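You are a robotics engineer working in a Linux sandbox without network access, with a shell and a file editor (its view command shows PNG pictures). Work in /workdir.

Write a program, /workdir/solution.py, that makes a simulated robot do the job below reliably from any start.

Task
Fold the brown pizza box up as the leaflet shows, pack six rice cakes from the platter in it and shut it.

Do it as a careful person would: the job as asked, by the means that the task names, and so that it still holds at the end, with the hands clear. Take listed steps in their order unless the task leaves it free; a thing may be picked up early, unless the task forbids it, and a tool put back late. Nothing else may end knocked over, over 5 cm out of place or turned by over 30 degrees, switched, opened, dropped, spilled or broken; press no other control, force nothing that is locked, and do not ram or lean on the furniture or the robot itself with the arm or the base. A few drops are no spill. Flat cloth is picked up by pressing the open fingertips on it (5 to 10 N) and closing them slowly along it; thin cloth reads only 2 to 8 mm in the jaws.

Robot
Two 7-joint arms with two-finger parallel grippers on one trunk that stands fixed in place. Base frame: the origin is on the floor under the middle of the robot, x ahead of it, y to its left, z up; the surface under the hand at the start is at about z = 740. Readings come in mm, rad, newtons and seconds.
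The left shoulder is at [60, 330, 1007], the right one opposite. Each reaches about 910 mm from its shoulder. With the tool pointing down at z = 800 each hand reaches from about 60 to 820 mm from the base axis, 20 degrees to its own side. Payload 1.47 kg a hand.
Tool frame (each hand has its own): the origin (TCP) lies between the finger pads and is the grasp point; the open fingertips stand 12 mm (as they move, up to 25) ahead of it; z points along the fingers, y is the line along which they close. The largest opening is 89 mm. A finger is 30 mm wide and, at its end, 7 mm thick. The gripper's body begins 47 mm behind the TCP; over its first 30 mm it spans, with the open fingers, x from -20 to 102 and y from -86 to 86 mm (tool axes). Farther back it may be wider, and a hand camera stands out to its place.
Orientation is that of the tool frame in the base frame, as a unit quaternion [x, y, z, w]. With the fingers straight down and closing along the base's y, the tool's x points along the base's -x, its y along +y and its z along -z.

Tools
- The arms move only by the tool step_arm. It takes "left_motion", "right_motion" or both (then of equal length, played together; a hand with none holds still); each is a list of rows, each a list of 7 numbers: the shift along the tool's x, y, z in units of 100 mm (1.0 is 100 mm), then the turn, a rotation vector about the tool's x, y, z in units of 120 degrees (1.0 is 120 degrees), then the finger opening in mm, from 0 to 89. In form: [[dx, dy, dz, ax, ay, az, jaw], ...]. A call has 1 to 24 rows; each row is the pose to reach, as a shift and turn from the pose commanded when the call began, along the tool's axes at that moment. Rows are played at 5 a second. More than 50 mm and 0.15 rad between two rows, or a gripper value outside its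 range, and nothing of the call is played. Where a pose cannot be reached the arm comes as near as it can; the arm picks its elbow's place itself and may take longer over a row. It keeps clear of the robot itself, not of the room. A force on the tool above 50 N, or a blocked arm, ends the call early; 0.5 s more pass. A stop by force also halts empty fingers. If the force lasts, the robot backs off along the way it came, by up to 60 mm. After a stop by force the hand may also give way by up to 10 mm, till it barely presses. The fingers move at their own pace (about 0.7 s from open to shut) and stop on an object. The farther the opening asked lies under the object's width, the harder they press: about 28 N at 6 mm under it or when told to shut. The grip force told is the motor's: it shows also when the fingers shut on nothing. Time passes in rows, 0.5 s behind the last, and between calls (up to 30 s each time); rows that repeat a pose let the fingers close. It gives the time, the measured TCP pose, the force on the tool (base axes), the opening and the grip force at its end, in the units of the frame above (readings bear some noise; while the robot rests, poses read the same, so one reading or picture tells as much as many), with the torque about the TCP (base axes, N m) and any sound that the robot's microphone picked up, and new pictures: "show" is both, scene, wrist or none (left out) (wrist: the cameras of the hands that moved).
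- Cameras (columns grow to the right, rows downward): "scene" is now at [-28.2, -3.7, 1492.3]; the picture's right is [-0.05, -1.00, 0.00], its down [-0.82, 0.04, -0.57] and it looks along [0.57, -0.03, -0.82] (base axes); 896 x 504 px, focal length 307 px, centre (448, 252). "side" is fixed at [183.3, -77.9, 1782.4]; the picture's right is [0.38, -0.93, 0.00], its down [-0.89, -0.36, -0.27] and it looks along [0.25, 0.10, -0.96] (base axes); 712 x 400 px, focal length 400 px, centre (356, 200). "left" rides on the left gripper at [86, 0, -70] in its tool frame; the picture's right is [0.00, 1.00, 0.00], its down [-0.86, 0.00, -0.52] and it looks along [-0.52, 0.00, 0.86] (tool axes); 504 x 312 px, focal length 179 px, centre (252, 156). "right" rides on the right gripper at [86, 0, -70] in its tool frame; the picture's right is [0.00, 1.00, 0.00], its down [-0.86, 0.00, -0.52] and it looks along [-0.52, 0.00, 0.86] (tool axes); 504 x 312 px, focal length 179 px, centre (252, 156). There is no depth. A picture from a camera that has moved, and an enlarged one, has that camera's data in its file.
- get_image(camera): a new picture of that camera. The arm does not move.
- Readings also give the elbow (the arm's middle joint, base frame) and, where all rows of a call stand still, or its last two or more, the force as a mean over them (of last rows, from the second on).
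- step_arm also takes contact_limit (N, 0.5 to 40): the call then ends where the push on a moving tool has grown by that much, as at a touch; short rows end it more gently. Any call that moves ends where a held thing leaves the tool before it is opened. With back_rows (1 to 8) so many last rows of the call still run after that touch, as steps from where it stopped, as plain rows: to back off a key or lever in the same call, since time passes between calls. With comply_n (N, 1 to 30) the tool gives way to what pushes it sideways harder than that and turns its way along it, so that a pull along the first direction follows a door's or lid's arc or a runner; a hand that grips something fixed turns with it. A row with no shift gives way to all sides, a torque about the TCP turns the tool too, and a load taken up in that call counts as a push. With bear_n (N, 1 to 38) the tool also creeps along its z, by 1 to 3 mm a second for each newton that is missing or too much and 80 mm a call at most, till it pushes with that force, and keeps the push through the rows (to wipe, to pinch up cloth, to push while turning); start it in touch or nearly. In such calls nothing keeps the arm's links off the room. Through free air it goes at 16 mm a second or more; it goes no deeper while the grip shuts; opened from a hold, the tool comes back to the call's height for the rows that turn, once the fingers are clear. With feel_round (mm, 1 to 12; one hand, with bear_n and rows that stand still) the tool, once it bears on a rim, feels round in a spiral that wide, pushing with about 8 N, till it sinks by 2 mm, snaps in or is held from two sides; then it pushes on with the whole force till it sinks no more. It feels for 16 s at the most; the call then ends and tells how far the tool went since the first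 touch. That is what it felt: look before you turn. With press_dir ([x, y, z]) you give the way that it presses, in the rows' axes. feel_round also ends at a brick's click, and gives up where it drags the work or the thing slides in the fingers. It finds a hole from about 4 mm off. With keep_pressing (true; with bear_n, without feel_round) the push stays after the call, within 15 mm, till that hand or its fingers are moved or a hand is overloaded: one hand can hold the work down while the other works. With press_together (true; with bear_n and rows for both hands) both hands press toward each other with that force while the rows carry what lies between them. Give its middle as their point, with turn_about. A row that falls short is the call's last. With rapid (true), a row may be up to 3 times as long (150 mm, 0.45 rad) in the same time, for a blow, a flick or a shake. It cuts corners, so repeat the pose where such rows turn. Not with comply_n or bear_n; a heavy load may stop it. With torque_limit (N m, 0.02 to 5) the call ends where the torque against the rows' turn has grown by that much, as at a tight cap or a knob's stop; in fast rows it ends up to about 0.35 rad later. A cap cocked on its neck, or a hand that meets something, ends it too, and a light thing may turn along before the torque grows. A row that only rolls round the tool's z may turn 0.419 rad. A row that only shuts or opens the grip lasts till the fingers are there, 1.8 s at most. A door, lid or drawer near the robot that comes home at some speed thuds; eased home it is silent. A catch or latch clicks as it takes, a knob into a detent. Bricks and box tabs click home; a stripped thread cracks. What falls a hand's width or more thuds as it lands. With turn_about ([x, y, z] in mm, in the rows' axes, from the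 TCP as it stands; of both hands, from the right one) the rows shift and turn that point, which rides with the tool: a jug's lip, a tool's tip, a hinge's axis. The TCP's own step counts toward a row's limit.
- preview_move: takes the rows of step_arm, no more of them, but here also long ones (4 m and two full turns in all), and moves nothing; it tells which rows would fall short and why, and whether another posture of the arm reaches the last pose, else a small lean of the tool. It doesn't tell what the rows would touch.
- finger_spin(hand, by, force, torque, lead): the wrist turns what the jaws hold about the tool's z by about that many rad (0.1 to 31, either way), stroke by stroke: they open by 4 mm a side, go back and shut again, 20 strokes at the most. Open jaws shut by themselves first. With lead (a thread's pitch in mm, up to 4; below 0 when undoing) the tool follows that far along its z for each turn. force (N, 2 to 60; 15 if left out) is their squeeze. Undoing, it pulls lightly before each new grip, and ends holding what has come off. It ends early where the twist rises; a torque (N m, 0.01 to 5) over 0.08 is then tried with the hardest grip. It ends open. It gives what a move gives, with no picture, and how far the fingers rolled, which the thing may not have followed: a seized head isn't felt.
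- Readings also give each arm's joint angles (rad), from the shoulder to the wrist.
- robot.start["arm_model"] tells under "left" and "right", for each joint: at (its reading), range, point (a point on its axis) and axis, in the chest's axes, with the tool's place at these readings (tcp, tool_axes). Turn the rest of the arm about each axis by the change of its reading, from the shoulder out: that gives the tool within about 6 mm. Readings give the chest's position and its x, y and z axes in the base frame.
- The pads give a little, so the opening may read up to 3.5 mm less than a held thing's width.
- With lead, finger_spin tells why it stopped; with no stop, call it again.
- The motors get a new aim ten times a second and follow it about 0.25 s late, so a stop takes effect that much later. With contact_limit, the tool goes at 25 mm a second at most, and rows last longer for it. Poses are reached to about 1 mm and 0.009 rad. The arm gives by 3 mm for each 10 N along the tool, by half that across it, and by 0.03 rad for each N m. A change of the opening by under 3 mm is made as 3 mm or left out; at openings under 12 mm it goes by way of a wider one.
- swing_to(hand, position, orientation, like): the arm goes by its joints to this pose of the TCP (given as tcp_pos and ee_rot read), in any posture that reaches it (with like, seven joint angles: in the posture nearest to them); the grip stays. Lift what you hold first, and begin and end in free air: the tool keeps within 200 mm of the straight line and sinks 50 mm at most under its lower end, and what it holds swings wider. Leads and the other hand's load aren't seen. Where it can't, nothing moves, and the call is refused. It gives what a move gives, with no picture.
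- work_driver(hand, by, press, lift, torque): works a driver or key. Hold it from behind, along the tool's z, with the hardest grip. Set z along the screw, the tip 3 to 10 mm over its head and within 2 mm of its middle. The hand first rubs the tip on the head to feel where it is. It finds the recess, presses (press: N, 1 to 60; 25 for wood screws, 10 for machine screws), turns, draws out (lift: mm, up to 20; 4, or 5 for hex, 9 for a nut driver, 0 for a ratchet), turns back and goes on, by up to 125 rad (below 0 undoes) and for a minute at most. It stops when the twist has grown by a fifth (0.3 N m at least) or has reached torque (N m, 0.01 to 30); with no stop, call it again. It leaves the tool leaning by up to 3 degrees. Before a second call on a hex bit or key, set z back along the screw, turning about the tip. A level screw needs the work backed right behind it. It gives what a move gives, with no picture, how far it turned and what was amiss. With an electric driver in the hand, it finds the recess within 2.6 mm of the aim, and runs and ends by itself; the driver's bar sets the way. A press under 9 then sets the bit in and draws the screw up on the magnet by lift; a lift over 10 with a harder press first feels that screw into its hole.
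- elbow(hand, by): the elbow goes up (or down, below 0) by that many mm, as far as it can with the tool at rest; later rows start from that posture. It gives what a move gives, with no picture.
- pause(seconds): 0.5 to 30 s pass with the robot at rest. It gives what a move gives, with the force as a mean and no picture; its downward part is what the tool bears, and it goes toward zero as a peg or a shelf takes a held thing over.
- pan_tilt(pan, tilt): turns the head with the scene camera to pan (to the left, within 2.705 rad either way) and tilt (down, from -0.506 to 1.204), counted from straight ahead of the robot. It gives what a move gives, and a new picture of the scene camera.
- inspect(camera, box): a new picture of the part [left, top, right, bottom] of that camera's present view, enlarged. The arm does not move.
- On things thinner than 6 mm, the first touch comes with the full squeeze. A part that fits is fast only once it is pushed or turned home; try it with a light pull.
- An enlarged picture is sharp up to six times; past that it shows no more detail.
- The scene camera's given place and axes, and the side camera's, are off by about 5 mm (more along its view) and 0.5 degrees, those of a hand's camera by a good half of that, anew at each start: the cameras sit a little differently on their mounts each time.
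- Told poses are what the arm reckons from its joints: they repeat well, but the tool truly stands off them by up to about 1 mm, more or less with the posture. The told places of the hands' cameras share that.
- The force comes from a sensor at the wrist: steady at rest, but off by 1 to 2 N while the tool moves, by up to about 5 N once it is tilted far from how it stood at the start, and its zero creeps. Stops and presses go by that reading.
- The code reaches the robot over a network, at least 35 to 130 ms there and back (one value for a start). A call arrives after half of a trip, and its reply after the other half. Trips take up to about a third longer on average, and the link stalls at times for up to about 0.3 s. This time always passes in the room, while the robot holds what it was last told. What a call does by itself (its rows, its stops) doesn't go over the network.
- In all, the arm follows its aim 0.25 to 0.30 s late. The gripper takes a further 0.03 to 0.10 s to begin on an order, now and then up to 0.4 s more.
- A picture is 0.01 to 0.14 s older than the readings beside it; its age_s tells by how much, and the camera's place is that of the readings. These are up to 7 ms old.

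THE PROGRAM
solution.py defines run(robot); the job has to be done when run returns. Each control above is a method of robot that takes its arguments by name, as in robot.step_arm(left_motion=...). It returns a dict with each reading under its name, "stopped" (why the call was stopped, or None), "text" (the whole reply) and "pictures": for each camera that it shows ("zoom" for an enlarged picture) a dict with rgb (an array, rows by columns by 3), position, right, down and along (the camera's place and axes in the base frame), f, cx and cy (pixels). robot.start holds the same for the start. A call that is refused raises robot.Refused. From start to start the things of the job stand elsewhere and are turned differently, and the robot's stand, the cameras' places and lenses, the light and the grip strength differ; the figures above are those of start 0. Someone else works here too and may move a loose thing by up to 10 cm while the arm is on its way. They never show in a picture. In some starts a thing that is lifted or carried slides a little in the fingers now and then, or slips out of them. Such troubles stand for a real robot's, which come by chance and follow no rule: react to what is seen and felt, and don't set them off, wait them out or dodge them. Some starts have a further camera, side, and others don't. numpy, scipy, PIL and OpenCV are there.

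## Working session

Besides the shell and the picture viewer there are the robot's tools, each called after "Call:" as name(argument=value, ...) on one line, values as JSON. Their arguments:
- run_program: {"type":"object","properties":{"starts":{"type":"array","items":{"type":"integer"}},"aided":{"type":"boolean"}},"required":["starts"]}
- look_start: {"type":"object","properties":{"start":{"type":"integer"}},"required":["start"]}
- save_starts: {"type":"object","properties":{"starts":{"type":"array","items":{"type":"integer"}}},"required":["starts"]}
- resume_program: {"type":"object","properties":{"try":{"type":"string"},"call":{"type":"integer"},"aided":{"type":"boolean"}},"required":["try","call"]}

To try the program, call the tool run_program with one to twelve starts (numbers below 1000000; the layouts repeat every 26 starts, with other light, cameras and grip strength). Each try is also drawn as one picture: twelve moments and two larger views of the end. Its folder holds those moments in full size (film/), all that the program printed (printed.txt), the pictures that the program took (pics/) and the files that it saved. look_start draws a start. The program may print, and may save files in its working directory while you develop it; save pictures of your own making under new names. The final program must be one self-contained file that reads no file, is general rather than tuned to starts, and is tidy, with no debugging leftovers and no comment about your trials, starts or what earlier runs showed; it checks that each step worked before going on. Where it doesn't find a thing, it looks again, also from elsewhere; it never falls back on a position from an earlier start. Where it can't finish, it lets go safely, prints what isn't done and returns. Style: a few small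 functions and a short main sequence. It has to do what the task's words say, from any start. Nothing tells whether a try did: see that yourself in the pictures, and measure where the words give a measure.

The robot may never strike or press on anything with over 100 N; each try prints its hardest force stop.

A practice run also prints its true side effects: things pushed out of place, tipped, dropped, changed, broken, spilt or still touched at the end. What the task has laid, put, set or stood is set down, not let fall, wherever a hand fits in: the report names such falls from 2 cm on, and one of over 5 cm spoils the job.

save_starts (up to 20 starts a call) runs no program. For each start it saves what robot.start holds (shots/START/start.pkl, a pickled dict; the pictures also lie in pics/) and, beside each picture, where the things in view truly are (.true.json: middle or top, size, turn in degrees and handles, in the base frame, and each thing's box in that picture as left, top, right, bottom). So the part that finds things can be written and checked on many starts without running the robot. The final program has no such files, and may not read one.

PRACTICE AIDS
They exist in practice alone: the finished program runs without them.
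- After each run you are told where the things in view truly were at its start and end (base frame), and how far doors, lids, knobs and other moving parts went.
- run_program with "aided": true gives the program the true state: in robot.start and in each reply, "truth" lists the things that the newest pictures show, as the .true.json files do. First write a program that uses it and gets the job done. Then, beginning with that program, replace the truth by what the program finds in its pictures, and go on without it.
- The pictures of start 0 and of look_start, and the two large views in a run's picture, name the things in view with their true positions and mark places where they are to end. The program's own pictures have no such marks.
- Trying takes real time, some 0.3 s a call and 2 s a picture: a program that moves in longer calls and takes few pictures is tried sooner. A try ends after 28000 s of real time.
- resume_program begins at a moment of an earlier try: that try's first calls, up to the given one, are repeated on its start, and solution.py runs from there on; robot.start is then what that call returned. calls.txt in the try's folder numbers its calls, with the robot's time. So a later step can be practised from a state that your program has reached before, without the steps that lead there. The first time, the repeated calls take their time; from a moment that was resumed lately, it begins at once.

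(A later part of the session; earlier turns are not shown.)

```bash
cd /workdir/dev; cat p4_steps.py
```

```text
# ---------------------------------------------------------------- Finding and placing the box

def survey(rig, box):
    """Finds the blank, the table's edge and the cakes, and how the cameras sit and take the card's colour."""
    from_afar = rig.views(*CAMERAS)
    box.update(search(Box(x=550, y=50), from_afar, 280))
    for hand, side in HANDS.items():
        above = vec(min(box["x"], 600), box["y"] + 30 + 150 * side, TABLE + 190)
        rig.swing(hand, Pose(above, tool(0, 180 - 40 * side, 28), 89))
    close = rig.views(*CAMERAS)
    rig.tints = {view.camera: card_tint(box, view) for view in close}
    views = [view.tune(rig.tints[view.camera]) for view in close + from_afar]
    found, shares = fit(box, views, rig.mounts)
    box.update(found)
    rig.edge, rig.platter = table_edge(box, views), find_cakes(views, box.at(0, -320))
    return min(shares[:2]) > 0.55 and len(rig.platter) >= 4


def pull_blank(rig, box, goal):
    """The open fingers draw the blank along by its far edge, which also squares it."""
    def spot(b, gap, height):
        return tip_at(b.at(135.3 + gap, 68, height - CARD / 2), b.tool(1, 180, 30), 89, -15)
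    hover(rig, goal, "right")
    rig.go("left", spot(box, 15, 70), spot(box, 15, 25))
    rig.go("left", spot(box, 15, -1), step=13)
    rig.go("left", spot(goal, 0, -1), spot(goal, 8, 0), spot(goal, 8, 40), step=20)
    hover(rig, goal, "left")


def slide_tray(rig, box, goal):
    """Pinches the near wall, or the front wall once that is locked, and slides the tray by it."""
    hand, spot, camera = ("right", (0, -88), 0) if box.front_locked() else ("left", (-87, 20), 90)

    def grip(b, jaw, height=15):
        return tip_at(b.at(*spot, height), b.tool(camera), jaw)
    release(rig, box)
    come_down(rig, hand, grip(box, 36))
    rig.go(hand, opened(grip(box, 36), 0), grip(box, 0), grip(goal, 0), grip(goal, 0), step=16)
    rig.go(hand, opened(grip(goal, 0), 26), grip(goal, 26, 75))
    hover(rig, goal, hand)


def bring(rig, box, shove, **place):
    """Moves the box to a place unless it is there, and makes sure of it."""
    def there():
        return all(abs(box[name] - value) < (2.5 if name == "yaw" else 7) for name, value in place.items())
    if not there():
        shove(rig, box, box.but(**place))
        box.update(place)
        look(rig, box)
    if not there():
        raise Trouble("the box did not come along")


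def bring_to_edge(rig, box):
    """Flat card can't be taken off the table, so the blank's near side has to jut over the edge."""
    bring(rig, box, pull_blank, x=min(box["x"], rig.edge + 48), yaw=0)
    return True


# ---------------------------------------------------------------- Walls and ears

def start_far_wall(rig, box):
    """Holds the far wall down and tilts the rest, which leaves a gap for a finger under that wall."""
    def lifted(angle):
        R = box.tool(0, 180, 35)
        edge = box.at(86.5, -20) + turn(box.way(0, 1), angle).apply(box.way(-223, 0, -CARD / 2))
        return tip_at(edge + 15 * R.apply(Z), R, 0, 15)

    def holder(angle):
        return touch(box.at(116, 20, np.interp(angle, [0, 21, 33], [14.5, 2.5, -6.5])), box.tool(0, 90, 15))
    press(rig, "left", box.at(116, 20, CARD / 2), box.tool(0, 90, 15), 20)
    hook(rig, "right", lifted(0), box.way(-5, 0))
    rig.go("right", *map(lifted, span(0, 44, 5)), step=25)
    rig.both(right=[*map(lifted, span(44, 0, 5)), shifted(lifted(0), box.way(-5, 0))], left=map(holder, span(44, 0, 5)), step=25)
    hover(rig, box, "left")
    rig.go("right", drawn_back(rig.aim["right"], 55))
    hover(rig, box, "right")


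def fold_near_wall(rig, box):
    def pose(angle):
        R = box.tool(0, 180, ramp(angle, 55, 90, 35, 0))
        return behind(box.but(near_wall=angle), "near_wall", -136.5, -20, R, ramp(angle, 90, 130, 13, 10))
    hold(rig, box, "left", 30, 24)
    hook(rig, "right", pose(0), box.way(-5, 0))
    overbend(rig, box, "right", pose, 0, 155, 7)


def fold_far_wall(rig, box):
    def pose(angle):
        R = box.tool(0, 0, ramp(angle, 78, 90, 12, 0))
        return off_table(behind(box.but(far_wall=angle), "far_wall", 136.5, 25, R, ramp(angle, 90, 130, 13, 10)))
    hold(rig, box, "right", -35, 24)
    come_down(rig, "left", shifted(pose(17), box.way(15, 0, 60)), 105)
    rig.go("left", *(shifted(pose(17), box.way(15, 0, height)) for height in (14, 6, 2, 0)), step=25)
    overbend(rig, box, "left", pose, 17, 159, 7)


def fold_ear(rig, box, side, end):
    """Sweeps an ear in and pinches it flat on its wall. `side` is 1 for the far wall, `end` is 1 for the back."""
    def spot(inward, beyond, jaw=0, height=7):
        return tip_at(box.at(side * (86.5 - inward), end * (88 + beyond), height), box.tool(90 * end), jaw)
    hand, holder = ("left", "right") if end > 0 else ("right", "left")
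    if box["x"] < 403:
        bring(rig, box, slide_tray, x=414, yaw=0)
    hold(rig, box, holder, -40 * end)
    come_down(rig, hand, spot(-36, 48, 0, 19))
    sweep = [spot(-36, 48), spot(-10, 53), spot(15, 44), spot(27, 28), opened(spot(27, 28), 24)]
    straddle = [spot(19, 23, 24), opened(spot(19, 23, 24), 50), spot(9, 17, 50), spot(10, 3, 50)]
    pinch = [spot(13, -2, 40), spot(13, -8, 33), spot(8, -18, 23), *[spot(3, -24, 10)] * 4]
    rig.go(hand, *sweep, *straddle, *pinch, step=26)
    rig.go(hand, opened(pinch[-1], 43), spot(16, -16, 43), spot(16, -16, 43, 62), step=26)


def raise_front_wall(rig, box):
    def pose(angle):
        return behind(box.but(front_wall=angle), "inner_wall", -82, -178, box.tool(0, 180, 35), 17, box.way(0, 0.3))
    hover(rig, box, "right")
    bring(rig, box, slide_tray, x=rig.edge + 45, yaw=0)
    hold(rig, box, "left", 45)
    hook(rig, "right", pose(0), box.way(-6, 0, -3))
    rig.go("right", *map(pose, span(0, 92)), step=25)
    rig.go("right", *map(pose, span(92, 36, 14)), shifted(pose(36), box.way(-15, -15)))
    hover(rig, box, "right")


def crease_wall_top(rig, box):
    """Takes the inner wall between the fingers, as in a fork, and turns it about the front wall's upper crease."""
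    def fork(angle, jaw=7):
        bent = box.but(front_wall=box["front_wall"] - angle / 9, wall_top=angle)
        R = Rotation.from_matrix(bent.frame("wall_top")[0]) * turn(X, -90)
        return Pose(bent.at(0, -165.7 - min(1.5, angle / 20 - 3), on="wall_top"), R, jaw)
    hold(rig, box, "left", 45)
    first = box["wall_top"]
    come_down(rig, "right", drawn_back(fork(first, 30), 70), 135)
    rig.go("right", fork(first, 30), step=25)
    rig.go("right", fork(first), *map(fork, span(first, 100)), *[fork(100)] * 3)
    rig.go("right", *map(fork, span(100, 50)), fork(50, 24), drawn_back(fork(50, 24), 70))


def on_inner_wall(box, R, u, reach, *angles):
    """The fingertips on the inner wall, `reach` from its crease, at these angles of the front's three creases."""
    bent = box.but(**dict(zip(("front_wall", "wall_top", "inner_wall"), (*angles, 0))))
    return touch(bent.at(u, -148.5 - reach, -CARD / 2, "inner_wall"), R, bent.way(0, 0, 1, "inner_wall"))


def roll_inner_wall(rig, box):
    """The right hand lays the inner wall over, and backs the front wall while the left tucks it down and home."""
    outer, inner = box.tool(0, -90, 40), box.tool(0, 90, 40)

    def backing(gap, height=30):
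        return touch(box.at(-12, -93 - gap, height), outer, box.way(0, 1))
    hold(rig, box, "left", 45)
    angles = [(wall, 45) for wall in span(24, 80)] + [(86, 55), (90, 65), (90, 78), (90, 90), (90, 104)]
    laying = [on_inner_wall(box, outer, 24, 12, *pair) for pair in angles]
    tucking = [on_inner_wall(box, inner, -12, ramp(angle, 20, 60, 25, 37), 90, 92, angle) for angle in span(20, 72)]
    come_down(rig, "right", laying[0], 115)
    rig.go("right", *laying, step=14)
    rig.go("left", shifted(rig.aim["left"], 15 * Z), shifted(rig.aim["left"], 80 * Z), shifted(tucking[0], 40 * Z), step=25)
    rig.go("left", tucking[0], step=10)
    rig.go("right", shifted(rig.aim["right"], 20 * Z), backing(25, 70), backing(25), backing(0), step=20)
    rig.both(left=tucking, right=[backing(-2)], step=8)
    push_tabs_home(rig, box, backing)
    rig.both(left=[touch(box.at(-12, -68, 22), inner, box.way(0, -1))], right=[backing(15)], step=5)
    rig.both(left=[shifted(rig.aim["left"], box.way(0, 50, 80))], right=[backing(20, 90)])
    for hand in HANDS:
        hover(rig, box, hand)


def push_tabs_home(rig, box, backing):
    """Squeezes the inner wall against the front wall, lifting a little, then draws it down till the tabs drop in."""
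    def squeeze(pushes, rises):
        rig.both(left=[shifted(start, box.way(0, -push, rise)) for push, rise in zip(pushes, rises)],
                 right=[backing(-2 - push / 2, 30 - 0.4 * rise) for push, rise in zip(pushes, rises)])
    start, depth = rig.aim["left"], 0
    for deeper in (22, 27, 31):
        if norm(rig.force("left")) < 27:
            pushes, depth = span(depth, deeper, 1.9)[1:], deeper
            squeeze(pushes, np.interp(pushes, [0, 12, 31], [0, 8, 15]))
    squeeze(depth - span(1, 6, 1), span(9, -6, 3))


def seat_tabs(rig, box):
    """Presses on the wall's top if the tabs have not been heard to click."""
    if not rig.clicks:
        press(rig, "right", box.at(0, -87, 51.5), box.tool(0), 24)
        release(rig, box)
        look(rig, box)
    return True


# ---------------------------------------------------------------- The lid

def flap_corner(rig, box):
    """A place on the flap's edge that is clear of the table."""
    return min(-58, rig.edge - box.at(0, 350)[0] - 21)


def raise_lid(rig, box):
    def pose(angle):
        u = ramp(angle, 20, 60, flap_corner(rig, box), -20)
        return behind(box.but(back_wall=angle, lid=min(angle, 9)), "flap", u, 354, box.tool(0, 90, 35), 17, inward=(0, -1))
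    bring(rig, box, slide_tray, x=rig.edge + 42, y=max(-30, *(cake[1] + 162 for cake in rig.platter)), yaw=2)
    hold(rig, box, "right", 20)
    hook(rig, "left", pose(0), box.way(0, 9, -3))
    rig.go("left", *map(pose, span(0, 88, 7)), step=30)
    rig.go("left", *map(pose, span(88, 22, 11)), shifted(pose(22), box.way(0, 40, -10)))
    hover(rig, box, "left")


def start_far_wing(rig, box):
    """While the lid stands off the table, the fingers fork its far wing and bend it up."""
    def fork(angle, jaw=7):
        bent = box.but(far_wing=angle)
        return tip_at(bent.at(105, 274, on="far_wing"), Rotation.from_matrix(bent.frame("far_wing")[0]) * turn(X, 90), jaw)
    hold(rig, box, "right", 20)
    first = box["far_wing"]
    rig.go("left", drawn_back(shifted(fork(first, 34), 30 * Z), 100), drawn_back(fork(first, 34), 50))
    rig.go("left", fork(first, 34), step=25)
    rig.go("left", opened(fork(first, 34), 7), *map(fork, span(first, 88)))
    rig.go("left", fork(44), opened(fork(44), 26), drawn_back(opened(fork(44), 26), 60))
    hover(rig, box, "left")


def on_lid(box, angle, v=228):
    return touch(box.but(back_wall=angle, lid=0).at(0, v, CARD / 2, "lid"), box.tool(0, -90, 33))


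def hold_lid(rig, box):
    """Sees to it that the right hand presses the lid flat on the table, which tilts the tray up."""
    if not box["floor"]:
        rest = box["back_wall"]
        rig.go("right", raised_to(rig.aim["right"], 125), shifted(on_lid(box, rest), box.way(0, -25, 30)))
        box.update(back_wall=0, floor=23)
        rig.go("right", *(on_lid(box, angle) for angle in span(rest + 5, 3, 6)), step=20)
        bear(rig, "right", box.at(0, 228, CARD / 2), box.tool(0, -90, 33), 24)
        look(rig, box)


def let_lid_up(rig, box):
    if box["floor"]:
        box.update(back_wall=23, floor=0)
        rig.go("right", *(on_lid(box, angle, 240) for angle in span(0, 48)), step=25)
        hover(rig, box, "right")
        look(rig, box)


def wing_pose(box, name, angle):
    side = -PANELS[name].axis[1]
    facing = box.way(-0.3 * side * (angle < 90), 0)
    return behind(box.but(**{name: angle}), name, 116 * side, 292, box.tool(0, 90, 40), 16, facing, (-0.5 * side, -0.8))


def fold_far_wing(rig, box):
    def pose(angle):
        return off_table(wing_pose(box, "far_wing", angle))
    hold_lid(rig, box)
    rig.go("left", *(shifted(pose(35), box.way(22, 5, height)) for height in (70, 14, 6, 0)), step=30)
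    overbend(rig, box, "left", pose, 35, 175, 1)


def fold_near_wing(rig, box):
    def pose(angle):
        return wing_pose(box, "near_wing", angle)
    hold_lid(rig, box)
    hook(rig, "left", pose(0), box.way(0, 9, -3))
    overbend(rig, box, "left", pose, 0, 175, 1)


def fold_flap(rig, box):
    def pose(angle):
        u, depth = ramp(angle, 45, 85, flap_corner(rig, box), 0), ramp(angle, 20, 120, 17, 12)
        return behind(box.but(flap=angle), "flap", u, 354, box.tool(0, 90, 35), depth, inward=(0, -1))
    hold_lid(rig, box)
    hook(rig, "left", pose(0), box.way(0, 9, -3))
    overbend(rig, box, "left", pose, 0, 112, 0.5)


# ---------------------------------------------------------------- Packing

def look_for_cakes(rig, box):
    """All the cakes in sight from above the platter. If none is left to pack, it looks from elsewhere too."""
    middle = vec(*np.mean(rig.platter, 0)[:2], TABLE + 170)
    for shift in (-25 * X, -70 * X - 60 * Y):
        rig.go("right", Pose(middle + shift, tool(0), 0))
        cakes = find_cakes(rig.views("right", "scene"), middle + 60 * Y)
        if not all(map(box.holds, cakes)):
            break
    return cakes


def finger_room(cake, yaw, cakes):
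    """Whether fingers that close across `yaw` get down beside a cake."""
    offsets = [np.abs((other - cake)[:2] @ matrix(Z, yaw)[:2, :2]) for other in cakes if other is not cake]
    return not any(along < 38 and across < 61 for along, across in offsets)


def reach_cake(rig, cake, turned):
    """Goes over a cake, following it if it has been moved, and sinks the open fingers round it."""
    for _ in range(5):
        rig.go("right", tip_at(vec(*cake[:2], TABLE + 66), tool(cake[2] + turned), 58))
        seen = min(find_cakes(rig.views("right"), cake), key=lambda other: apart(other, cake), default=None)
        if seen is None or apart(seen, cake) > 110:
            return False
        cake, moved = seen, apart(seen, cake)
        if moved < 5:
            around = opened(tip_at(vec(*cake[:2], TABLE + 13.5), tool(cake[2] + turned), 41), 58)
            rig.go("right", shifted(around, 24 * Z))
            return rig.go("right", around, step=12, contact_limit=4)
    return False


def grip_gently(rig):
    """Closes a little farther each time, until the fingers bear on the cake with a few newtons."""
    for jaw in (41, 39.5, 38, 36.5):
        rig.go("right", opened(rig.aim["right"], 48), *[opened(rig.aim["right"], jaw)] * 2)
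        if rig.grip("right") > 2:
            return True
    return False


def set_down(rig, pose):
    """Lowers the cake that is held to a pose and lets go of it, unless something is in the way."""
    rig.go("right", shifted(pose, 64 * Z), shifted(pose, 36 * Z), step=35)
    rig.go("right", pose, step=12, contact_limit=4)
    down = rig.pose("right").p[2] < pose.p[2] + 14
    if down:
        rig.go("right", opened(rig.aim["right"], pose.jaw + 11))
    rig.go("right", opened(shifted(pose, 64 * Z), rig.aim["right"].jaw))
    return down


def pack_cake(rig, box, cake, turned, place):
    if not (reach_cake(rig, cake, turned) and grip_gently(rig)):
        rig.go("right", opened(rig.aim["right"], 58), opened(raised_to(rig.aim["right"], 105), 58))
        return False
    source = rig.aim["right"]
    target = tip_at(box.at(*place, 11.5), box.tool(0), source.jaw)
    rig.go("right", shifted(source, 64 * Z), shifted(target, 64 * Z), step=35)
    if rig.grip("right") < 1:
        return False
    if set_down(rig, target):
        return True
    set_down(rig, source)
    return False


def pack(rig, box):
    let_lid_up(rig, box)
    bring(rig, box, slide_tray, x=rig.edge + 100, yaw=0)
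    for _ in range(9):
        cakes = sorted(look_for_cakes(rig, box), key=lambda cake: cake[0] - 0.3 * cake[1])
        loose = [cake for cake in cakes if not box.holds(cake)]
        free = [place for place in CAKE_PLACES if place not in rig.packed and all(apart(box.at(*place), cake) > 30 for cake in cakes)]
        if not loose or not free:
            break
        ways = [(cake, turned) for turned in (0, 90) for cake in loose if finger_room(cake, cake[2] + turned, cakes)]
        if pack_cake(rig, box, *(ways or [(loose[0], 0)])[0], free[0]):
            rig.packed.append(free[0])
    hover(rig, box, "right")
    look(rig, box)
    seen = sum(map(box.holds, find_cakes(rig.views("right", "scene"), box.at(0, 0))))
    return seen >= 6 or (len(rig.packed) == 6 and not loose)


# ---------------------------------------------------------------- Shutting

def swing_lid_over(rig, box):
    """Pushes the lid over by its end, while the right hand keeps the tray from sliding."""
    def pose(angle):
        bent = box.but(back_wall=min(90, angle), lid=max(min(angle, 6), angle - 90))
        R = box.tool(0, 90, ramp(angle, 90, 180, 35, 25))
        return behind(bent, "lid", 0, 314, R, ramp(angle, 10, 60, 17, 24), inward=(0, -1))
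    first = max(10, box["back_wall"] + box["lid"] - 8)
    if first < 110:
        press(rig, "right", box.at(0, -88, 51.5), box.tool(0, -90, 38), 18)
    hook(rig, "left", pose(first), box.way(0, 9, -3))
    rig.go("left", *map(pose, span(first, max(first, 120), 6)), step=30)
    rig.go("right", shifted(rig.aim["right"], box.way(0, -40, 25)), at_flap(box, -160, 80), at_flap(box, -135, 86))
    rig.go("left", *map(pose, span(max(first, 120), 156, 6)), step=14)


def at_flap(box, v, height=55):
    return tip_at(box.at(0, v, height), box.tool(-90, -90, 5), 0, -15)


def tuck_flap(rig, box):
    """The left hand lowers the lid while the right steers the flap in behind the front wall."""
    def pose(angle, v=216.5):
        bent = box.but(back_wall=90, lid=angle)
        return touch(bent.at(0, v, -CARD / 2, "lid"), box.tool(0, 90, 32), bent.way(0, 0, 1, "lid"))
    rig.go("left", pose(66, 290), pose(66), pose(71), step=12)
    rig.go("right", at_flap(box, -110, 84), at_flap(box, -100, 70), at_flap(box, -90, 60), at_flap(box, -79), step=7)
    if not rig.go("left", *map(pose, span(71, 87, 2)), step=3, contact_limit=25):
        raise Trouble("the flap did not go in")
    rig.go("right", at_flap(box, -100), at_flap(box, -100, 85), step=15)


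def shut(rig, box):
    if box["lid"] < 78:
        swing_lid_over(rig, box)
        tuck_flap(rig, box)
    flat = tip_at(box.at(0, -79, 51.5), box.tool(-90))
    rig.go("right", shifted(flat, 32 * Z), step=25)
    rig.both(right=[flat, shifted(flat, -6 * Z)], left=[shifted(rig.aim["left"], box.way(0, 15, 30))], step=6)
    rig.wait(2)
    rig.go("right", shifted(flat, 30 * Z), step=10)
    for hand in HANDS:
        hover(rig, box, hand)
    rig.wait(3)


# ---------------------------------------------------------------- The job

def let_go(rig, box):
    """Sets down a cake that is held and takes both hands clear, the one that holds the box last."""
    for hand in sorted(HANDS, key=lambda hand: hand in rig.holding):
        with suppress(Trouble, rig.robot.Refused):
            if 33 < rig.pose(hand).jaw < 47 and rig.grip(hand) > 1:
                rig.go(hand, shifted(rig.aim[hand], Z * (TABLE + 36 - rig.aim[hand].p[2])), step=12, contact_limit=4)
            if hand == "right" and box["floor"]:
                let_lid_up(rig, box)
            loose = opened(rig.aim[hand], min(89, rig.pose(hand).jaw + 12) if rig.aim[hand].jaw or rig.pose(hand).jaw > 1.5 else 0)
            rig.go(hand, loose, drawn_back(loose, 50), step=25)
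            hover(rig, box, hand)


def fold(action, *arguments, least, **angles):
    """A step that folds, and then sees whether the first panel named has come to `least` degrees."""
    def step(rig, box):
        try:
            action(rig, box, *arguments)
        except Trouble:
            let_go(rig, box)
        look(rig, box, **angles)
        return box[next(iter(angles))] >= least
    return step


STEPS = {
    "find the box and the cakes": survey,
    "bring the blank to the table's edge": bring_to_edge,
    "start the far side wall": fold(start_far_wall, least=7, far_wall=13),
    "fold the near side wall": fold(fold_near_wall, least=76, near_wall=86, near_front_ear=-13, near_back_ear=-13),
    "fold the far side wall": fold(fold_far_wall, least=76, far_wall=86, far_front_ear=-13, far_back_ear=-13),
    "fold the far back ear": fold(fold_ear, 1, 1, least=80, far_back_ear=91),
    "fold the near back ear": fold(fold_ear, -1, 1, least=80, near_back_ear=92),
    "fold the far front ear": fold(fold_ear, 1, -1, least=80, far_front_ear=91),
    "fold the near front ear": fold(fold_ear, -1, -1, least=80, near_front_ear=92),
    "raise the front wall": fold(raise_front_wall, least=35, front_wall=44),
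    "crease the front wall's top": fold(crease_wall_top, least=36, wall_top=47, front_wall=36),
    "roll the inner wall in": fold(roll_inner_wall, least=82, front_wall=90, wall_top=82, inner_wall=97),
    "seat its tabs": seat_tabs,
    "raise the back wall and the lid": fold(raise_lid, least=20, back_wall=28),
    "start the far wing": fold(start_far_wing, least=28, far_wing=43),
    "fold the far wing": fold(fold_far_wing, least=80, far_wing=94),
    "fold the near wing": fold(fold_near_wing, least=80, near_wing=94),
    "fold the flap": fold(fold_flap, least=35, flap=54),
    "pack six rice cakes": pack,
    "shut the lid": fold(shut, least=87, lid=92, back_wall=88),
}


def attempt(rig, box, step):
    for _ in range(3):
        try:
            if step(rig, box):
                return True
        except (Trouble, rig.robot.Refused):
            let_go(rig, box)
            with suppress(Trouble):
                look(rig, box)
    return False


def run(robot):
    rig, box = Rig(robot), Box()
    todo = list(STEPS)
    while todo and attempt(rig, box, STEPS[todo[0]]):
        todo.pop(0)
    if todo:
        let_go(rig, box)
        print("Not done:", "; ".join(todo))
```

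```bash
cd /workdir/dev; cat a5.py
```

```text
OVERHANG = 48
SIDEWAYS = 0 if globals().get('LOCAL') else 0.13


def unit(v):
    return v / np.linalg.norm(v)


def span(a, b, step=8):
    return np.linspace(a, b, int(np.ceil(abs(b - a) / step)) + 1)


def ramp(x, a, b, fa, fb):
    return np.interp(x, [a, b], [fa, fb])


def drawn_back(pose, by):
    return shifted(pose, -by * pose.R.apply(Z))


def off_table(pose, gap=1.2):
    lowest = min((pose.p + pose.R.apply([x, y, 24.2]))[2] for x in (-15, 15) for y in (-7, 7))
    return shifted(pose, Z * max(0, TABLE + gap - lowest))


def over(rig, hand, pose, height=80):
    """The way up to a clear height, across, and down to a pose."""
    start = rig.aim[hand]
    lift = [shifted(q, Z * max(0, TABLE + height + 25 - q.p[2])) for q in (start, pose)]
    return [lift[0], lift[1], pose]


def bear(rig, hand, point, R, newtons, jaw=0):
    free = rig.force(hand)
    outward = unit((point - SHOULDER[hand]) * [1, 1, 0])
    rig.move(step=7, **{hand: [touch(point, R, -Z, jaw), touch(point - newtons * (0.45 * Z + SIDEWAYS * outward), R, -Z, jaw)]})
    missing = newtons - (rig.force(hand) - free)[2]
    if missing > 4:
        rig.move(step=6, **{hand: shifted(rig.aim[hand], -Z * min(10, missing / 1.8))})
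    print('press', hand, rig.force(hand) - free)


def press(rig, hand, point, R, newtons=22, jaw=0):
    rig.move(**{hand: over(rig, hand, touch(point + 8 * Z, R, -Z, jaw), 65)})
    bear(rig, hand, point, R, newtons, jaw)


def behind(box, name, u, v, R, depth, facing=None, inward=None):
    """The closed fingers at a panel's outer face, reaching `depth` past the spot (u, v) of its edge."""
    normal, along = box.way(0, 0, 1, name), R.apply(Z)
    inward = unit(along - max(0, along @ normal) * normal) if inward is None or along @ normal < 0 else box.way(*inward, on=name)
    return touch(box.at(u, v, -CARD / 2, name) + depth * inward, R, normal if facing is None else unit(normal + facing))


def survey(rig, box):
    for hand, side in (('left', 1), ('right', -1)):
        rig.swing(hand, Pose(vec(min(box['x'], 600), box['y'] + 30 + 150 * side, TABLE + 190), tool(0, 180 - 40 * side, 28), 89))
    rig.home = dict(box)


def pull(rig, box):
    def spot(b, off, z):
        return tip_at(b.at(135.3 + off, 68, z - 1.5), b.tool(1, 180, 30), 89, -15)
    goal = box.but(x=rig.edge + OVERHANG, yaw=0)
    rig.move(left=[spot(box, 15, 70), spot(box, 15, 25)], right=Pose(goal.at(30, -190, 150), tool(0, -90, 15), 0))
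    rig.move(step=13, left=spot(box, 15, -1))
    rig.move(step=20, left=[spot(goal, 0, -1), spot(goal, 8, 0), spot(goal, 8, 40)])
    box.update(goal)
    hover(rig, box, 'left', 110)


def wall_pose(box, s, angle, lean, v):
    name = "nS" if s < 0 else "fS"
    R = box.tool(0, 90 - 90 * s, ramp(angle, 90 - lean, 90, lean, 0))
    return behind(box.but(**{name: angle}), name, 136.5 * s, v, R, ramp(angle, 90, 130, 13, 10))


def bend_far_panel(rig, box, spot, near, tilt):
    def lifted(angle):
        R = box.tool(0, 180, 35)
        edge = box.at(86.5, -20) + turn(box.way(0, 1), angle).apply(box.way(near - 86.5, 0, -1.5))
        return tip_at(edge + 15 * R.apply(Z), R, 0, 15)
    press(rig, 'left', box.at(*spot, 1.5), box.tool(0, 90, 15), 20)
    hook = shifted(lifted(0), box.way(-5, 0, 0))
    rig.move(right=over(rig, 'right', drawn_back(hook, 35), 70))
    rig.move(step=25, right=[hook] + [lifted(a) for a in span(0, tilt, 5)])
    peek(rig, box, 'left', 'tilted', False)
    angles = span(tilt, 0, 5)
    rig.move(step=25, right=[lifted(a) for a in angles] + [hook],
             left=[touch(box.at(*spot, 1.5 + np.interp(a / tilt, [0, 0.48, 0.76], [13, 1, -8])), rig.aim['left'].R, -Z) for a in angles])
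    rig.move(step=10, left=shifted(rig.aim['left'], 20 * Z))


def start_far_wall(rig, box):
    bend_far_panel(rig, box, (116, 20), -136.5, 44)
    hover(rig, box, 'left', 110)


def overfold(rig, box, hand, pose, first, top, seconds):
    rig.move(step=20, **{hand: [pose(a) for a in span(first, top, 9)]})
    rig.last = rig.robot.pause(seconds=seconds)
    peek(rig, box, hand, 'held', False); brief(rig, 'max', hand)
    back = [pose(a) for a in span(top, 80, 18)]
    rig.move(**{hand: back + [shifted(back[-1], 30 * Z + (pose(65).p - back[-1].p))]})


def fold_near_wall(rig, box):
    press(rig, 'left', box.at(0, 30, 1.5), box.tool(0, 90, 35), 24)
    peek(rig, box, 'right', 'pressed')
    overfold(rig, box, 'right', lambda a: wall_pose(box, -1, a, 35, -20), 0, 155, 7)
    hover(rig, box, 'right', -110)


def fold_far_wall(rig, box):
    def pose(angle):
        return off_table(wall_pose(box, 1, angle, 12, 25))
    rig.move(left=over(rig, 'left', shifted(pose(17), box.way(15, 0, 60))))
    press(rig, 'right', box.at(0, -35, 1.5), box.tool(0, -90, 38), 24)
    peek(rig, box, 'left', 'pressed')
    start = shifted(pose(17), box.way(15, 0))
    rig.move(step=25, left=[shifted(start, Z * z) for z in (14, 6, 2, 0)])
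    overfold(rig, box, 'left', pose, 17, 159, 7)
    hover(rig, box, 'left', 110)


def fold_ear(rig, box, hand, s, e):
    """s: near or far side, e: front or back."""
    def spot(inward, beyond, jaw=0, z=7):
        return tip_at(box.at(s * (86.5 - inward), e * (88 + beyond), z), box.tool(90 * e), jaw)

    def opening(inward, beyond, first, second):
        return [spot(inward, beyond, first), spot(inward, beyond, first)._replace(jaw=second)]
    way = [spot(-48, 48), spot(-10, 53), spot(15, 44), *opening(27, 28, 0, 24), *opening(19, 23, 24, 50), spot(9, 17, 50), spot(10, 3, 50), spot(13, -2, 40), spot(13, -8, 33), spot(8, -18, 23)]
    rig.move(**{hand: over(rig, hand, shifted(way[0], 12 * Z), 60)})
    rig.move(step=26, **{hand: way + [spot(3, -24, 10)] * 4}); brief(rig, 'pinched', hand)
    rig.move(step=26, **{hand: [spot(3, -24, 10)._replace(jaw=43), spot(16, -16, 43), spot(16, -16, 43, 62)]})
    peek(rig, box, hand, 'ear')


def hover(rig, box, hand, v):
    side = 1 if hand == 'left' else -1
    rig.move(**{hand: [shifted(rig.aim[hand], Z * max(0, TABLE + 90 - rig.aim[hand].p[2])), Pose(box.at(30, v, 140), box.tool(0, 90 * side, 8), 0)]})
    relax(rig, hand)


def relax(rig, hand):
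    q = rig.last[hand + '_joint angles']
    if abs(q[0]) > (2.5 if hand == 'left' else 1.6) or abs(q[1]) > 1.15:
        t = rig.last['time_s']
        try:
            rig.swing(hand, rig.aim[hand])
        except rig.robot.Refused as e:
            print('swing refused', e)
        print('relax', hand, np.array(q), np.array(rig.last[hand + '_joint angles']), round(rig.last['time_s'] - t, 1))


def back_ears(rig, box):
    for s in (1, -1):
        fold_ear(rig, box, 'left', s, 1)
    hover(rig, box, 'left', 110)


def shift_tray(rig, box, goal):
    def grip(b, z, jaw):
        return tip_at(b.at(-87, 20, z), b.tool(90), jaw)
    rig.move(left=shifted(rig.aim['left'], 30 * Z))
    rig.move(left=over(rig, 'left', grip(box, 15, 36), 60))
    rig.move(step=15, left=[grip(box, 15, 36)._replace(jaw=0), grip(box, 15, 0), grip(goal, 15, 0), grip(goal, 15, 0), grip(goal, 15, 0)._replace(jaw=26)])
    rig.move(left=grip(goal, 70, 26))
    box.update(goal)


def front_ears(rig, box):
    hover(rig, box, 'right', -130)
    if box['x'] > rig.edge + OVERHANG + 7 or abs(box['yaw']) > 2:
        shift_tray(rig, box, box.but(x=rig.edge + OVERHANG - 2, yaw=0)); peek(rig, box, 'right', 'shifted')
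    press(rig, 'left', box.at(0, 45, 1.5), box.tool(0, 90, 38))
    peek(rig, box, 'right', 'held')
    for s in (1, -1):
        fold_ear(rig, box, 'right', s, -1)
    hover(rig, box, 'right', -130)


def raise_front(rig, box):
    def pose(angle):
        return behind(box.but(FW=angle, WT=0, IW=0), "IW", -82, -178, box.tool(0, 180, 35), 17, box.way(0, 0.3))
    if box.at(-82, -178)[0] > rig.edge - 24:
        shift_tray(rig, box, box.but(x=rig.edge + OVERHANG - 2, yaw=0)); peek(rig, box, 'right', 'shifted')
        press(rig, 'left', box.at(0, 45, 1.5), box.tool(0, 90, 38))
    hook = shifted(pose(0), box.way(-6, 0, -3))
    rig.move(right=over(rig, 'right', drawn_back(hook, 35), 60))
    rig.move(step=25, right=[hook] + [pose(a) for a in span(0, 92)])
    peek(rig, box, 'right', 'raised', False)
    rig.move(right=[pose(a) for a in span(92, 36, 14)] + [shifted(pose(36), box.way(-15, -15))])
    box["FW"] = 42
    hover(rig, box, 'right', -190)


def grip_pose(box, name, station, angle, reach, jaw=0, offset=0):
    """Jaws on both faces of a panel that stands at `angle`, the tips `reach` from its crease."""
    b, panel = box.but(**{name: angle}), PANELS[name]
    normal, axis = b.way(0, 0, 1, name), b.way(*panel.axis, on=name)
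    radial = np.cross(normal, axis)
    R = Rotation.from_matrix(np.column_stack([np.cross(normal, radial), -normal, -radial]))
    point = b.at(*(panel.pivot + station * np.abs(panel.axis)), on=name) + reach * radial + offset * normal
    return Pose(point + 24.2 * radial, R, jaw)


def crease_front(rig, box):
    def at(top, jaw=7):
        return grip_pose(box.but(FW=box["FW"] - top / 9), "WT", 0, top, min(1.5, top / 20 - 3), jaw)
    rig.move(right=over(rig, 'right', drawn_back(at(0, 30), 70), 110))
    rig.move(step=25, right=at(0, 30))
    rig.move(right=[at(0)] + [at(a) for a in span(0, 100)] + [at(100)] * 3)
    peek(rig, box, 'right', 'max', False); brief(rig, 'max', 'right')
    if np.linalg.norm(rig.force('right')) < 2.5: raise RuntimeError('fork missed')
    end = at(50, 24)
    rig.move(right=[at(a) for a in span(100, 50)] + [end, drawn_back(end, 70)])


BACKZ, TUCKR = 30, 37
PUSHES = [(0, 0), (6, 4), (12, 8), (17, 10), (22, 12), (27, 14), (31, 15), (29, 2), (22, -4)]


def strip(box, R, u, reach, wall, top, fold=0):
    b = box.but(FW=wall, WT=top, IW=fold)
    return touch(b.at(u, -148.5 - reach, -CARD / 2, "IW"), R, b.way(0, 0, 1, "IW"))


def roll_front(rig, box):
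    for k in range(3):
        outer = box.tool(0, -90, 40)
        rig.move(right=over(rig, 'right', strip(box, outer, 24, 12, 24, 45), 90))
        rig.move(step=14, right=[strip(box, outer, 24, 12, a, t) for a, t in [(a, 45) for a in span(24, 80)] + [(86, 55), (90, 65), (90, 78), (90, 90), (90, 104)]]); brief(rig, 'over', 'right')
        peek(rig, box, 'right', 'over', False)
        tuck_inner(rig, box, k == 0 and globals().get('WEAK', rig.variant == 3))
        peek(rig, box, 'right', 'rolled')
        if box['FW'] > 80: break
        print('RETRY roll')
        press(rig, 'left', box.at(0, 45, 1.5), box.tool(0, 90, 38))
        peek(rig, box, 'right', 'again')
    if not rig.clicks:
        print('NO CLICK, pressing')
        press(rig, 'right', box.at(0, -87, 51.5), box.tool(0, -90, 0), 24)
        peek(rig, box, 'left', 'pressed top', False)
        hover(rig, box, 'right', -110)


def tuck_inner(rig, box, weak):
    outer, inner = box.tool(0, -90, 40), box.tool(0, 90, 40)

    def backing(gap, z=BACKZ):
        return touch(box.at(-12, -93 - gap, z), outer, box.way(0, 1))
    held = strip(box, inner, -12, 25, 90, 92, 20)
    rig.move(step=25, left=[shifted(rig.aim['left'], 15 * Z), shifted(rig.aim['left'], 80 * Z), shifted(held, 40 * Z)])
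    peek(rig, box, 'left', 'let go', False)
    rig.move(step=10, left=held); brief(rig, 'taken', 'left', 'right')
    rig.move(step=20, right=[shifted(rig.aim['right'], 20 * Z), backing(25, 70), backing(25), backing(0)]); brief(rig, 'backed', 'left', 'right')
    rig.move(step=8, left=[strip(box, inner, -12, ramp(a, 20, 60, 25, TUCKR), 90, 92, a) for a in span(20, 72)], right=backing(-2)); brief(rig, 'tucked', 'left', 'right')
    peek(rig, box, 'left', 'tucked', False)
    start = rig.aim['left']
    fine = [np.array(a) + (np.array(b) - a) * k / 3 for a, b in zip(PUSHES, PUSHES[1:]) for k in (1, 2, 3)]
    for part in (fine[:12], fine[12:15], fine[15:18], fine[18:]) if not weak else [fine[:5]]:
        if part[-1][0] > 22 and np.linalg.norm(rig.force('left')) > 27:
            continue
        if part[-1][1] < 0:
            most = (start.p - rig.aim['left'].p) @ box.way(0, 1)
            part = [(most - k, 12 - 3 * k) for k in range(1, 7)]
        rig.move(left=[shifted(start, box.way(0, -push, rise)) for push, rise in part], right=[backing(-2 - push / 2, BACKZ - 0.4 * rise) for push, rise in part])
        brief(rig, 'more', 'left', 'right'); peek(rig, box, 'left', 'more', False)
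    rig.move(step=5, left=touch(box.at(-12, -68, 22), inner, box.way(0, -1)), right=backing(15))
    rig.move(left=shifted(rig.aim['left'], box.way(0, 50, 80)), right=backing(20, 90))
    hover(rig, box, 'left', 130)
    hover(rig, box, 'right', -110)


def place_tray(rig, box):
    if box['IW'] < 60 and not rig.clicks: raise RuntimeError('NOT LOCKED')
    goal = box.but(x=rig.edge + 42, y=max(-30, rig.home['y'] - 122), yaw=2)
    carry_tray(rig, box, goal)


def hook(rig, box, pose, also={}):
    below = shifted(pose, box.way(0, 9, -3))
    rig.move(left=over(rig, 'left', drawn_back(below, 40), 70))
    return below


def flap_corner(rig, box):
    return min(-58, rig.edge - box.at(0, 350)[0] - 21)


def raise_lid(rig, box):
    def pose(angle):
        return behind(box.but(BW=angle, LID=min(angle, 9), FL=0), "FL", ramp(angle, 20, 60, flap_corner(rig, box), -20), 354, box.tool(0, 90, 35), 17, None, (0, -1))
    below = hook(rig, box, pose(0))
    press(rig, 'right', box.at(0, 20, 1.5), box.tool(0, -90, 35))
    rig.move(step=30, left=[below] + [pose(a) for a in span(0, 88, 7)])
    peek(rig, box, 'left', 'raised', False)
    rig.move(left=[pose(a) for a in span(88, 22, 11)] + [shifted(pose(22), box.way(0, 40, -10)), Pose(box.at(30, 400, 190), box.tool(0, 90, 35), 0)])
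    box["BW"] = 28


def start_far_wing(rig, box):
    def fork(angle, jaw=7):
        R, _ = box.but(fW=angle).frame("fW")
        return tip_at(box.but(fW=angle).at(105, 274, on="fW"), R * turn(X, 90), jaw)
    rig.move(left=[drawn_back(shifted(fork(0, 34), 30 * Z), 100), drawn_back(fork(0, 34), 50)])
    rig.move(step=25, left=fork(0, 34))
    rig.move(left=[fork(0, 34)._replace(jaw=7)] + [fork(a) for a in span(0, 88)])
    peek(rig, box, 'left', 'forked', False); brief(rig, 'forked', 'left')
    end = fork(44)._replace(jaw=26)
    rig.move(left=[fork(44), end, drawn_back(end, 60), Pose(box.at(30, 400, 190), box.tool(0, 90, 35), 0)])


def wing_pose(box, s, angle):
    name = "nW" if s < 0 else "fW"
    return behind(box.but(BW=0, LID=0, **{name: angle}), name, 116 * s, 292, box.tool(0, 90, 40), 16, box.way(-0.3 * s * (angle < 90), 0), (-0.5 * s, -0.8))


def crease(rig, box, pose, first, top, seconds):
    rig.move(step=20, left=[pose(a) for a in span(first, top, 12)])
    rig.last = rig.robot.pause(seconds=seconds)
    peek(rig, box, 'left', 'held', False); brief(rig, 'max', 'left')
    back = [pose(a) for a in span(top, top / 2, 18)]
    rig.move(left=back + [drawn_back(shifted(back[-1], pose(top / 2 - 20).p - back[-1].p), 50), Pose(box.at(30, 370, 130), box.tool(0, 90, 30), 0)])


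def lay_lid(rig, box):
    R, rest = box.tool(0, -90, 33), box.get("BW", 28)

    def down(angle):
        return touch(box.but(BW=angle, LID=0).at(0, 228, 1.5, "LID"), R, -Z)
    rig.move(left=Pose(box.at(30, 400, 150), box.tool(0, 90, 30), 0), right=[shifted(rig.aim['right'], 110 * Z), shifted(down(rest), box.way(0, -25, 30))])
    rig.move(step=20, right=[down(a) for a in span(rest + 5, 3, 6)])
    bear(rig, 'right', box.at(0, 228, 1.5), R, 24)


def fold_far_wing(rig, box):
    def pose(angle):
        return off_table(wing_pose(box, 1, angle))
    start = shifted(pose(35), box.way(22, 5))
    rig.move(step=30, left=[shifted(start, Z * z) for z in (70, 14, 6, 0)])
    peek(rig, box, 'left', 'ready', False)
    crease(rig, box, pose, 35, 175, 1)


def fold_near_wing(rig, box):
    rig.move(step=25, left=hook(rig, box, wing_pose(box, -1, 0)))
    crease(rig, box, lambda a: wing_pose(box, -1, a), 0, 175, 1)


def fold_flap(rig, box):
    def pose(angle):
        u = ramp(angle, 45, 85, flap_corner(rig, box), 0)
        return behind(box.but(BW=0, LID=0, FL=angle), "FL", u, 354, box.tool(0, 90, 35), ramp(angle, 20, 120, 17, 12), None, (0, -1))
    rig.move(step=25, left=hook(rig, box, pose(0)))
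    crease(rig, box, pose, 0, [112, 112, 100, 126][rig.variant], 0.5)


def let_lid_up(rig, box):
    rig.move(step=25, right=[touch(box.but(BW=a, LID=0).at(0, 240, 1.5, 'LID'), rig.aim['right'].R, -Z) for a in span(0, 48, 8)])
    rig.move(right=Pose(box.at(0, 70, 150), box.tool(0, -90, 15), 0))
    hover(rig, box, 'right', -90)
    peek(rig, box, 'right', 'lid up')
    carry_tray(rig, box, box.but(x=rig.edge + 100, yaw=0))


def carry_tray(rig, box, goal):
    def grip(b, z, jaw):
        return tip_at(b.at(0, -88, z), b.tool(0), jaw)
    rig.move(right=over(rig, 'right', grip(box, 15, 36), 60))
    rig.move(right=[grip(box, 15, 36)._replace(jaw=0), grip(box, 15, 0)]); brief(rig, 'pinch', 'right')
    rig.move(step=20, right=grip(goal, 15, 0))
    rig.move(right=grip(goal, 15, 0)._replace(jaw=26))
    rig.move(right=grip(goal, 75, 26)); brief(rig, 'open', 'right')
    hover(rig, goal, 'right', -80)


def loose(rig, box):
    r = rig.robot.get_image(camera='right')
    return sorted((t for t in thing(r, 'rice cake') if t['centre'][1] < box['y'] - 95), key=lambda t: (round(t['centre'][0] / 30), -t['centre'][1]))


def pack(rig, box):
    places = [(u, v) for u in (-49, 0, 49) for v in (38, -32)]
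    rig.move(right=Pose(vec(rig.edge + 190, box['y'] - 200, TABLE + 150), tool(0), 58))
    peek(rig, box, 'right', 'before')
    cakes = loose(rig, box)
    for attempt in range(10):
        if not places or not cakes: break
        cake = cakes[0]
        for k in range(3):
            x, y, _ = cake['centre']
            at = tip_at((x, y, TABLE + 13.5), tool((cake['yaw'] + 135) % 90 - 45), 41)
            rig.move(right=shifted(at, 50 * Z, 58))
            peek(rig, box, 'right', 'cake', False)
            cakes = loose(rig, box)
            cake = min(cakes, key=lambda t: np.hypot(t['centre'][0] - x, t['centre'][1] - y))
            if np.hypot(cake['centre'][0] - x, cake['centre'][1] - y) < 2: break
            print('CAKE MOVED', x, y, cake['centre'])
        cakes.remove(cake)
        rig.move(right=shifted(at, 24 * Z, 58))
        if not rig.move(step=12, options=dict(contact_limit=4), right=shifted(at, jaw=58)):
            print('TOUCHED', [t['centre'] for t in loose(rig, box)])
            rig.move(right=shifted(at, 70 * Z, 58)); cakes = loose(rig, box); continue
        rig.move(right=[at] * 2); brief(rig, 'grip', 'right')
        to = tip_at(box.at(*places[0], 11.5), box.tool(0), 41)
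        rig.move(step=35, right=[shifted(at, 64 * Z), shifted(to, 64 * Z)]); brief(rig, 'carried', 'right')
        peek(rig, box, 'right', 'cake', False)
        if rig.last['right_grip_force'] > 1.5:
            rig.move(step=20, right=[shifted(to, 8 * Z), shifted(to, 4 * Z), to]); brief(rig, 'set', 'right')
            places.pop(0)
        else:
            print('LOST CAKE'); cakes = loose(rig, box)
        rig.move(right=shifted(rig.aim['right'], jaw=52))
        rig.move(right=shifted(to, 62 * Z, 52))
    hover(rig, box, 'right', -110)
    print([(t['centre'], t['yaw']) for t in thing(rig.robot.get_image(camera='right'), 'rice cake')])


def shut(rig, box):
    def pose(angle):
        b = box.but(BW=min(90, angle), LID=max(min(angle, 6), angle - 90))
        return behind(b, "LID", 0, 314, box.tool(0, 90, ramp(angle, 90, 180, 35, 25)), ramp(angle, 10, 60, 17, 24), None, (0, -1))

    def on_lid(angle, s):
        b = box.but(BW=90, LID=angle)
        return touch(b.at(0, 141.5 + s, -1.5, "LID"), box.tool(0, 90, 32), b.way(0, 0, 1, "LID"))

    def guide(v, w=55):
        return tip_at(box.at(0, v, w), box.tool(-90, -90, 5), 0, -15)
    first = max(10, box.get("BW", 0) - 8)
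    below = hook(rig, box, pose(first))
    press(rig, 'right', box.at(0, -88, 51.5), box.tool(0, -90, 38), 18)
    rig.move(step=30, left=[below] + [pose(a) for a in span(first, 116, 6)])
    peek(rig, box, 'left', 'up', False); brief(rig, 'up', 'left')
    rig.move(right=[shifted(rig.aim['right'], box.way(0, -40, 25)), guide(-160, 80)])
    rig.move(step=14, left=[pose(122)] + [on_lid(ramp(s, 150, 75, 33, 50), s) for s in span(150, 75, 15)], right=guide(-135, 86))
    peek(rig, box, 'right', 'slid', False); brief(rig, 'slid', 'left')
    rig.move(step=6, left=[on_lid(a, 75) for a in span(52, 71, 4)])
    peek(rig, box, 'right', 'low', False); brief(rig, 'low', 'left')
    rig.move(step=7, right=[guide(-110, 84), guide(-100, 70), guide(-90, 60), guide(-79)])
    peek(rig, box, 'right', 'flap', False); brief(rig, 'flap', 'left', 'right')
    rig.move(step=3, left=[on_lid(a, 75) for a in span(71, 87, 2)])
    peek(rig, box, 'right', 'in', False); brief(rig, 'in', 'left', 'right')
    flat = tip_at(box.at(0, -79, 51.5), box.tool(-90), 0)
    rig.move(step=15, right=[guide(-100), guide(-100, 85), shifted(flat, 32 * Z)])
    peek(rig, box, 'right', 'free', False); brief(rig, 'free', 'left', 'right')
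    rig.move(step=6, right=[flat, shifted(flat, -6 * Z)], left=shifted(rig.aim['left'], box.way(0, 15, 30)))
    rig.last = rig.robot.pause(seconds=[5, 1, 5, 5][rig.variant])
    peek(rig, box, 'right', 'home', False); brief(rig, 'home', 'left', 'right')
    rig.move(step=10, right=shifted(flat, 30 * Z))
    peek(rig, box, 'right', 'off', False)
    rig.move(left=Pose(box.at(30, 170, 190), box.tool(0, 90, 15), 0), right=Pose(box.at(30, -170, 150), box.tool(0, -90, 15), 0))
    for wait in (3, 10, 20):
        rig.last = rig.robot.pause(seconds=wait)
        peek(rig, box, 'right', 'later')


STEPS = [(survey, 'left'), (pull, 'left'), (start_far_wall, 'left'), (fold_near_wall, 'right'), (fold_far_wall, 'left'), (back_ears, 'left'), (front_ears, 'right'), (raise_front, 'right'), (crease_front, 'right'), (roll_front, 'right'), (place_tray, 'right'),
         (raise_lid, 'left'), (start_far_wing, 'left'), (lay_lid, 'left'), (fold_far_wing, 'left'), (fold_near_wing, 'left'), (fold_flap, 'left'), (let_lid_up, 'right'), (pack, 'right'), (shut, 'right')]
```

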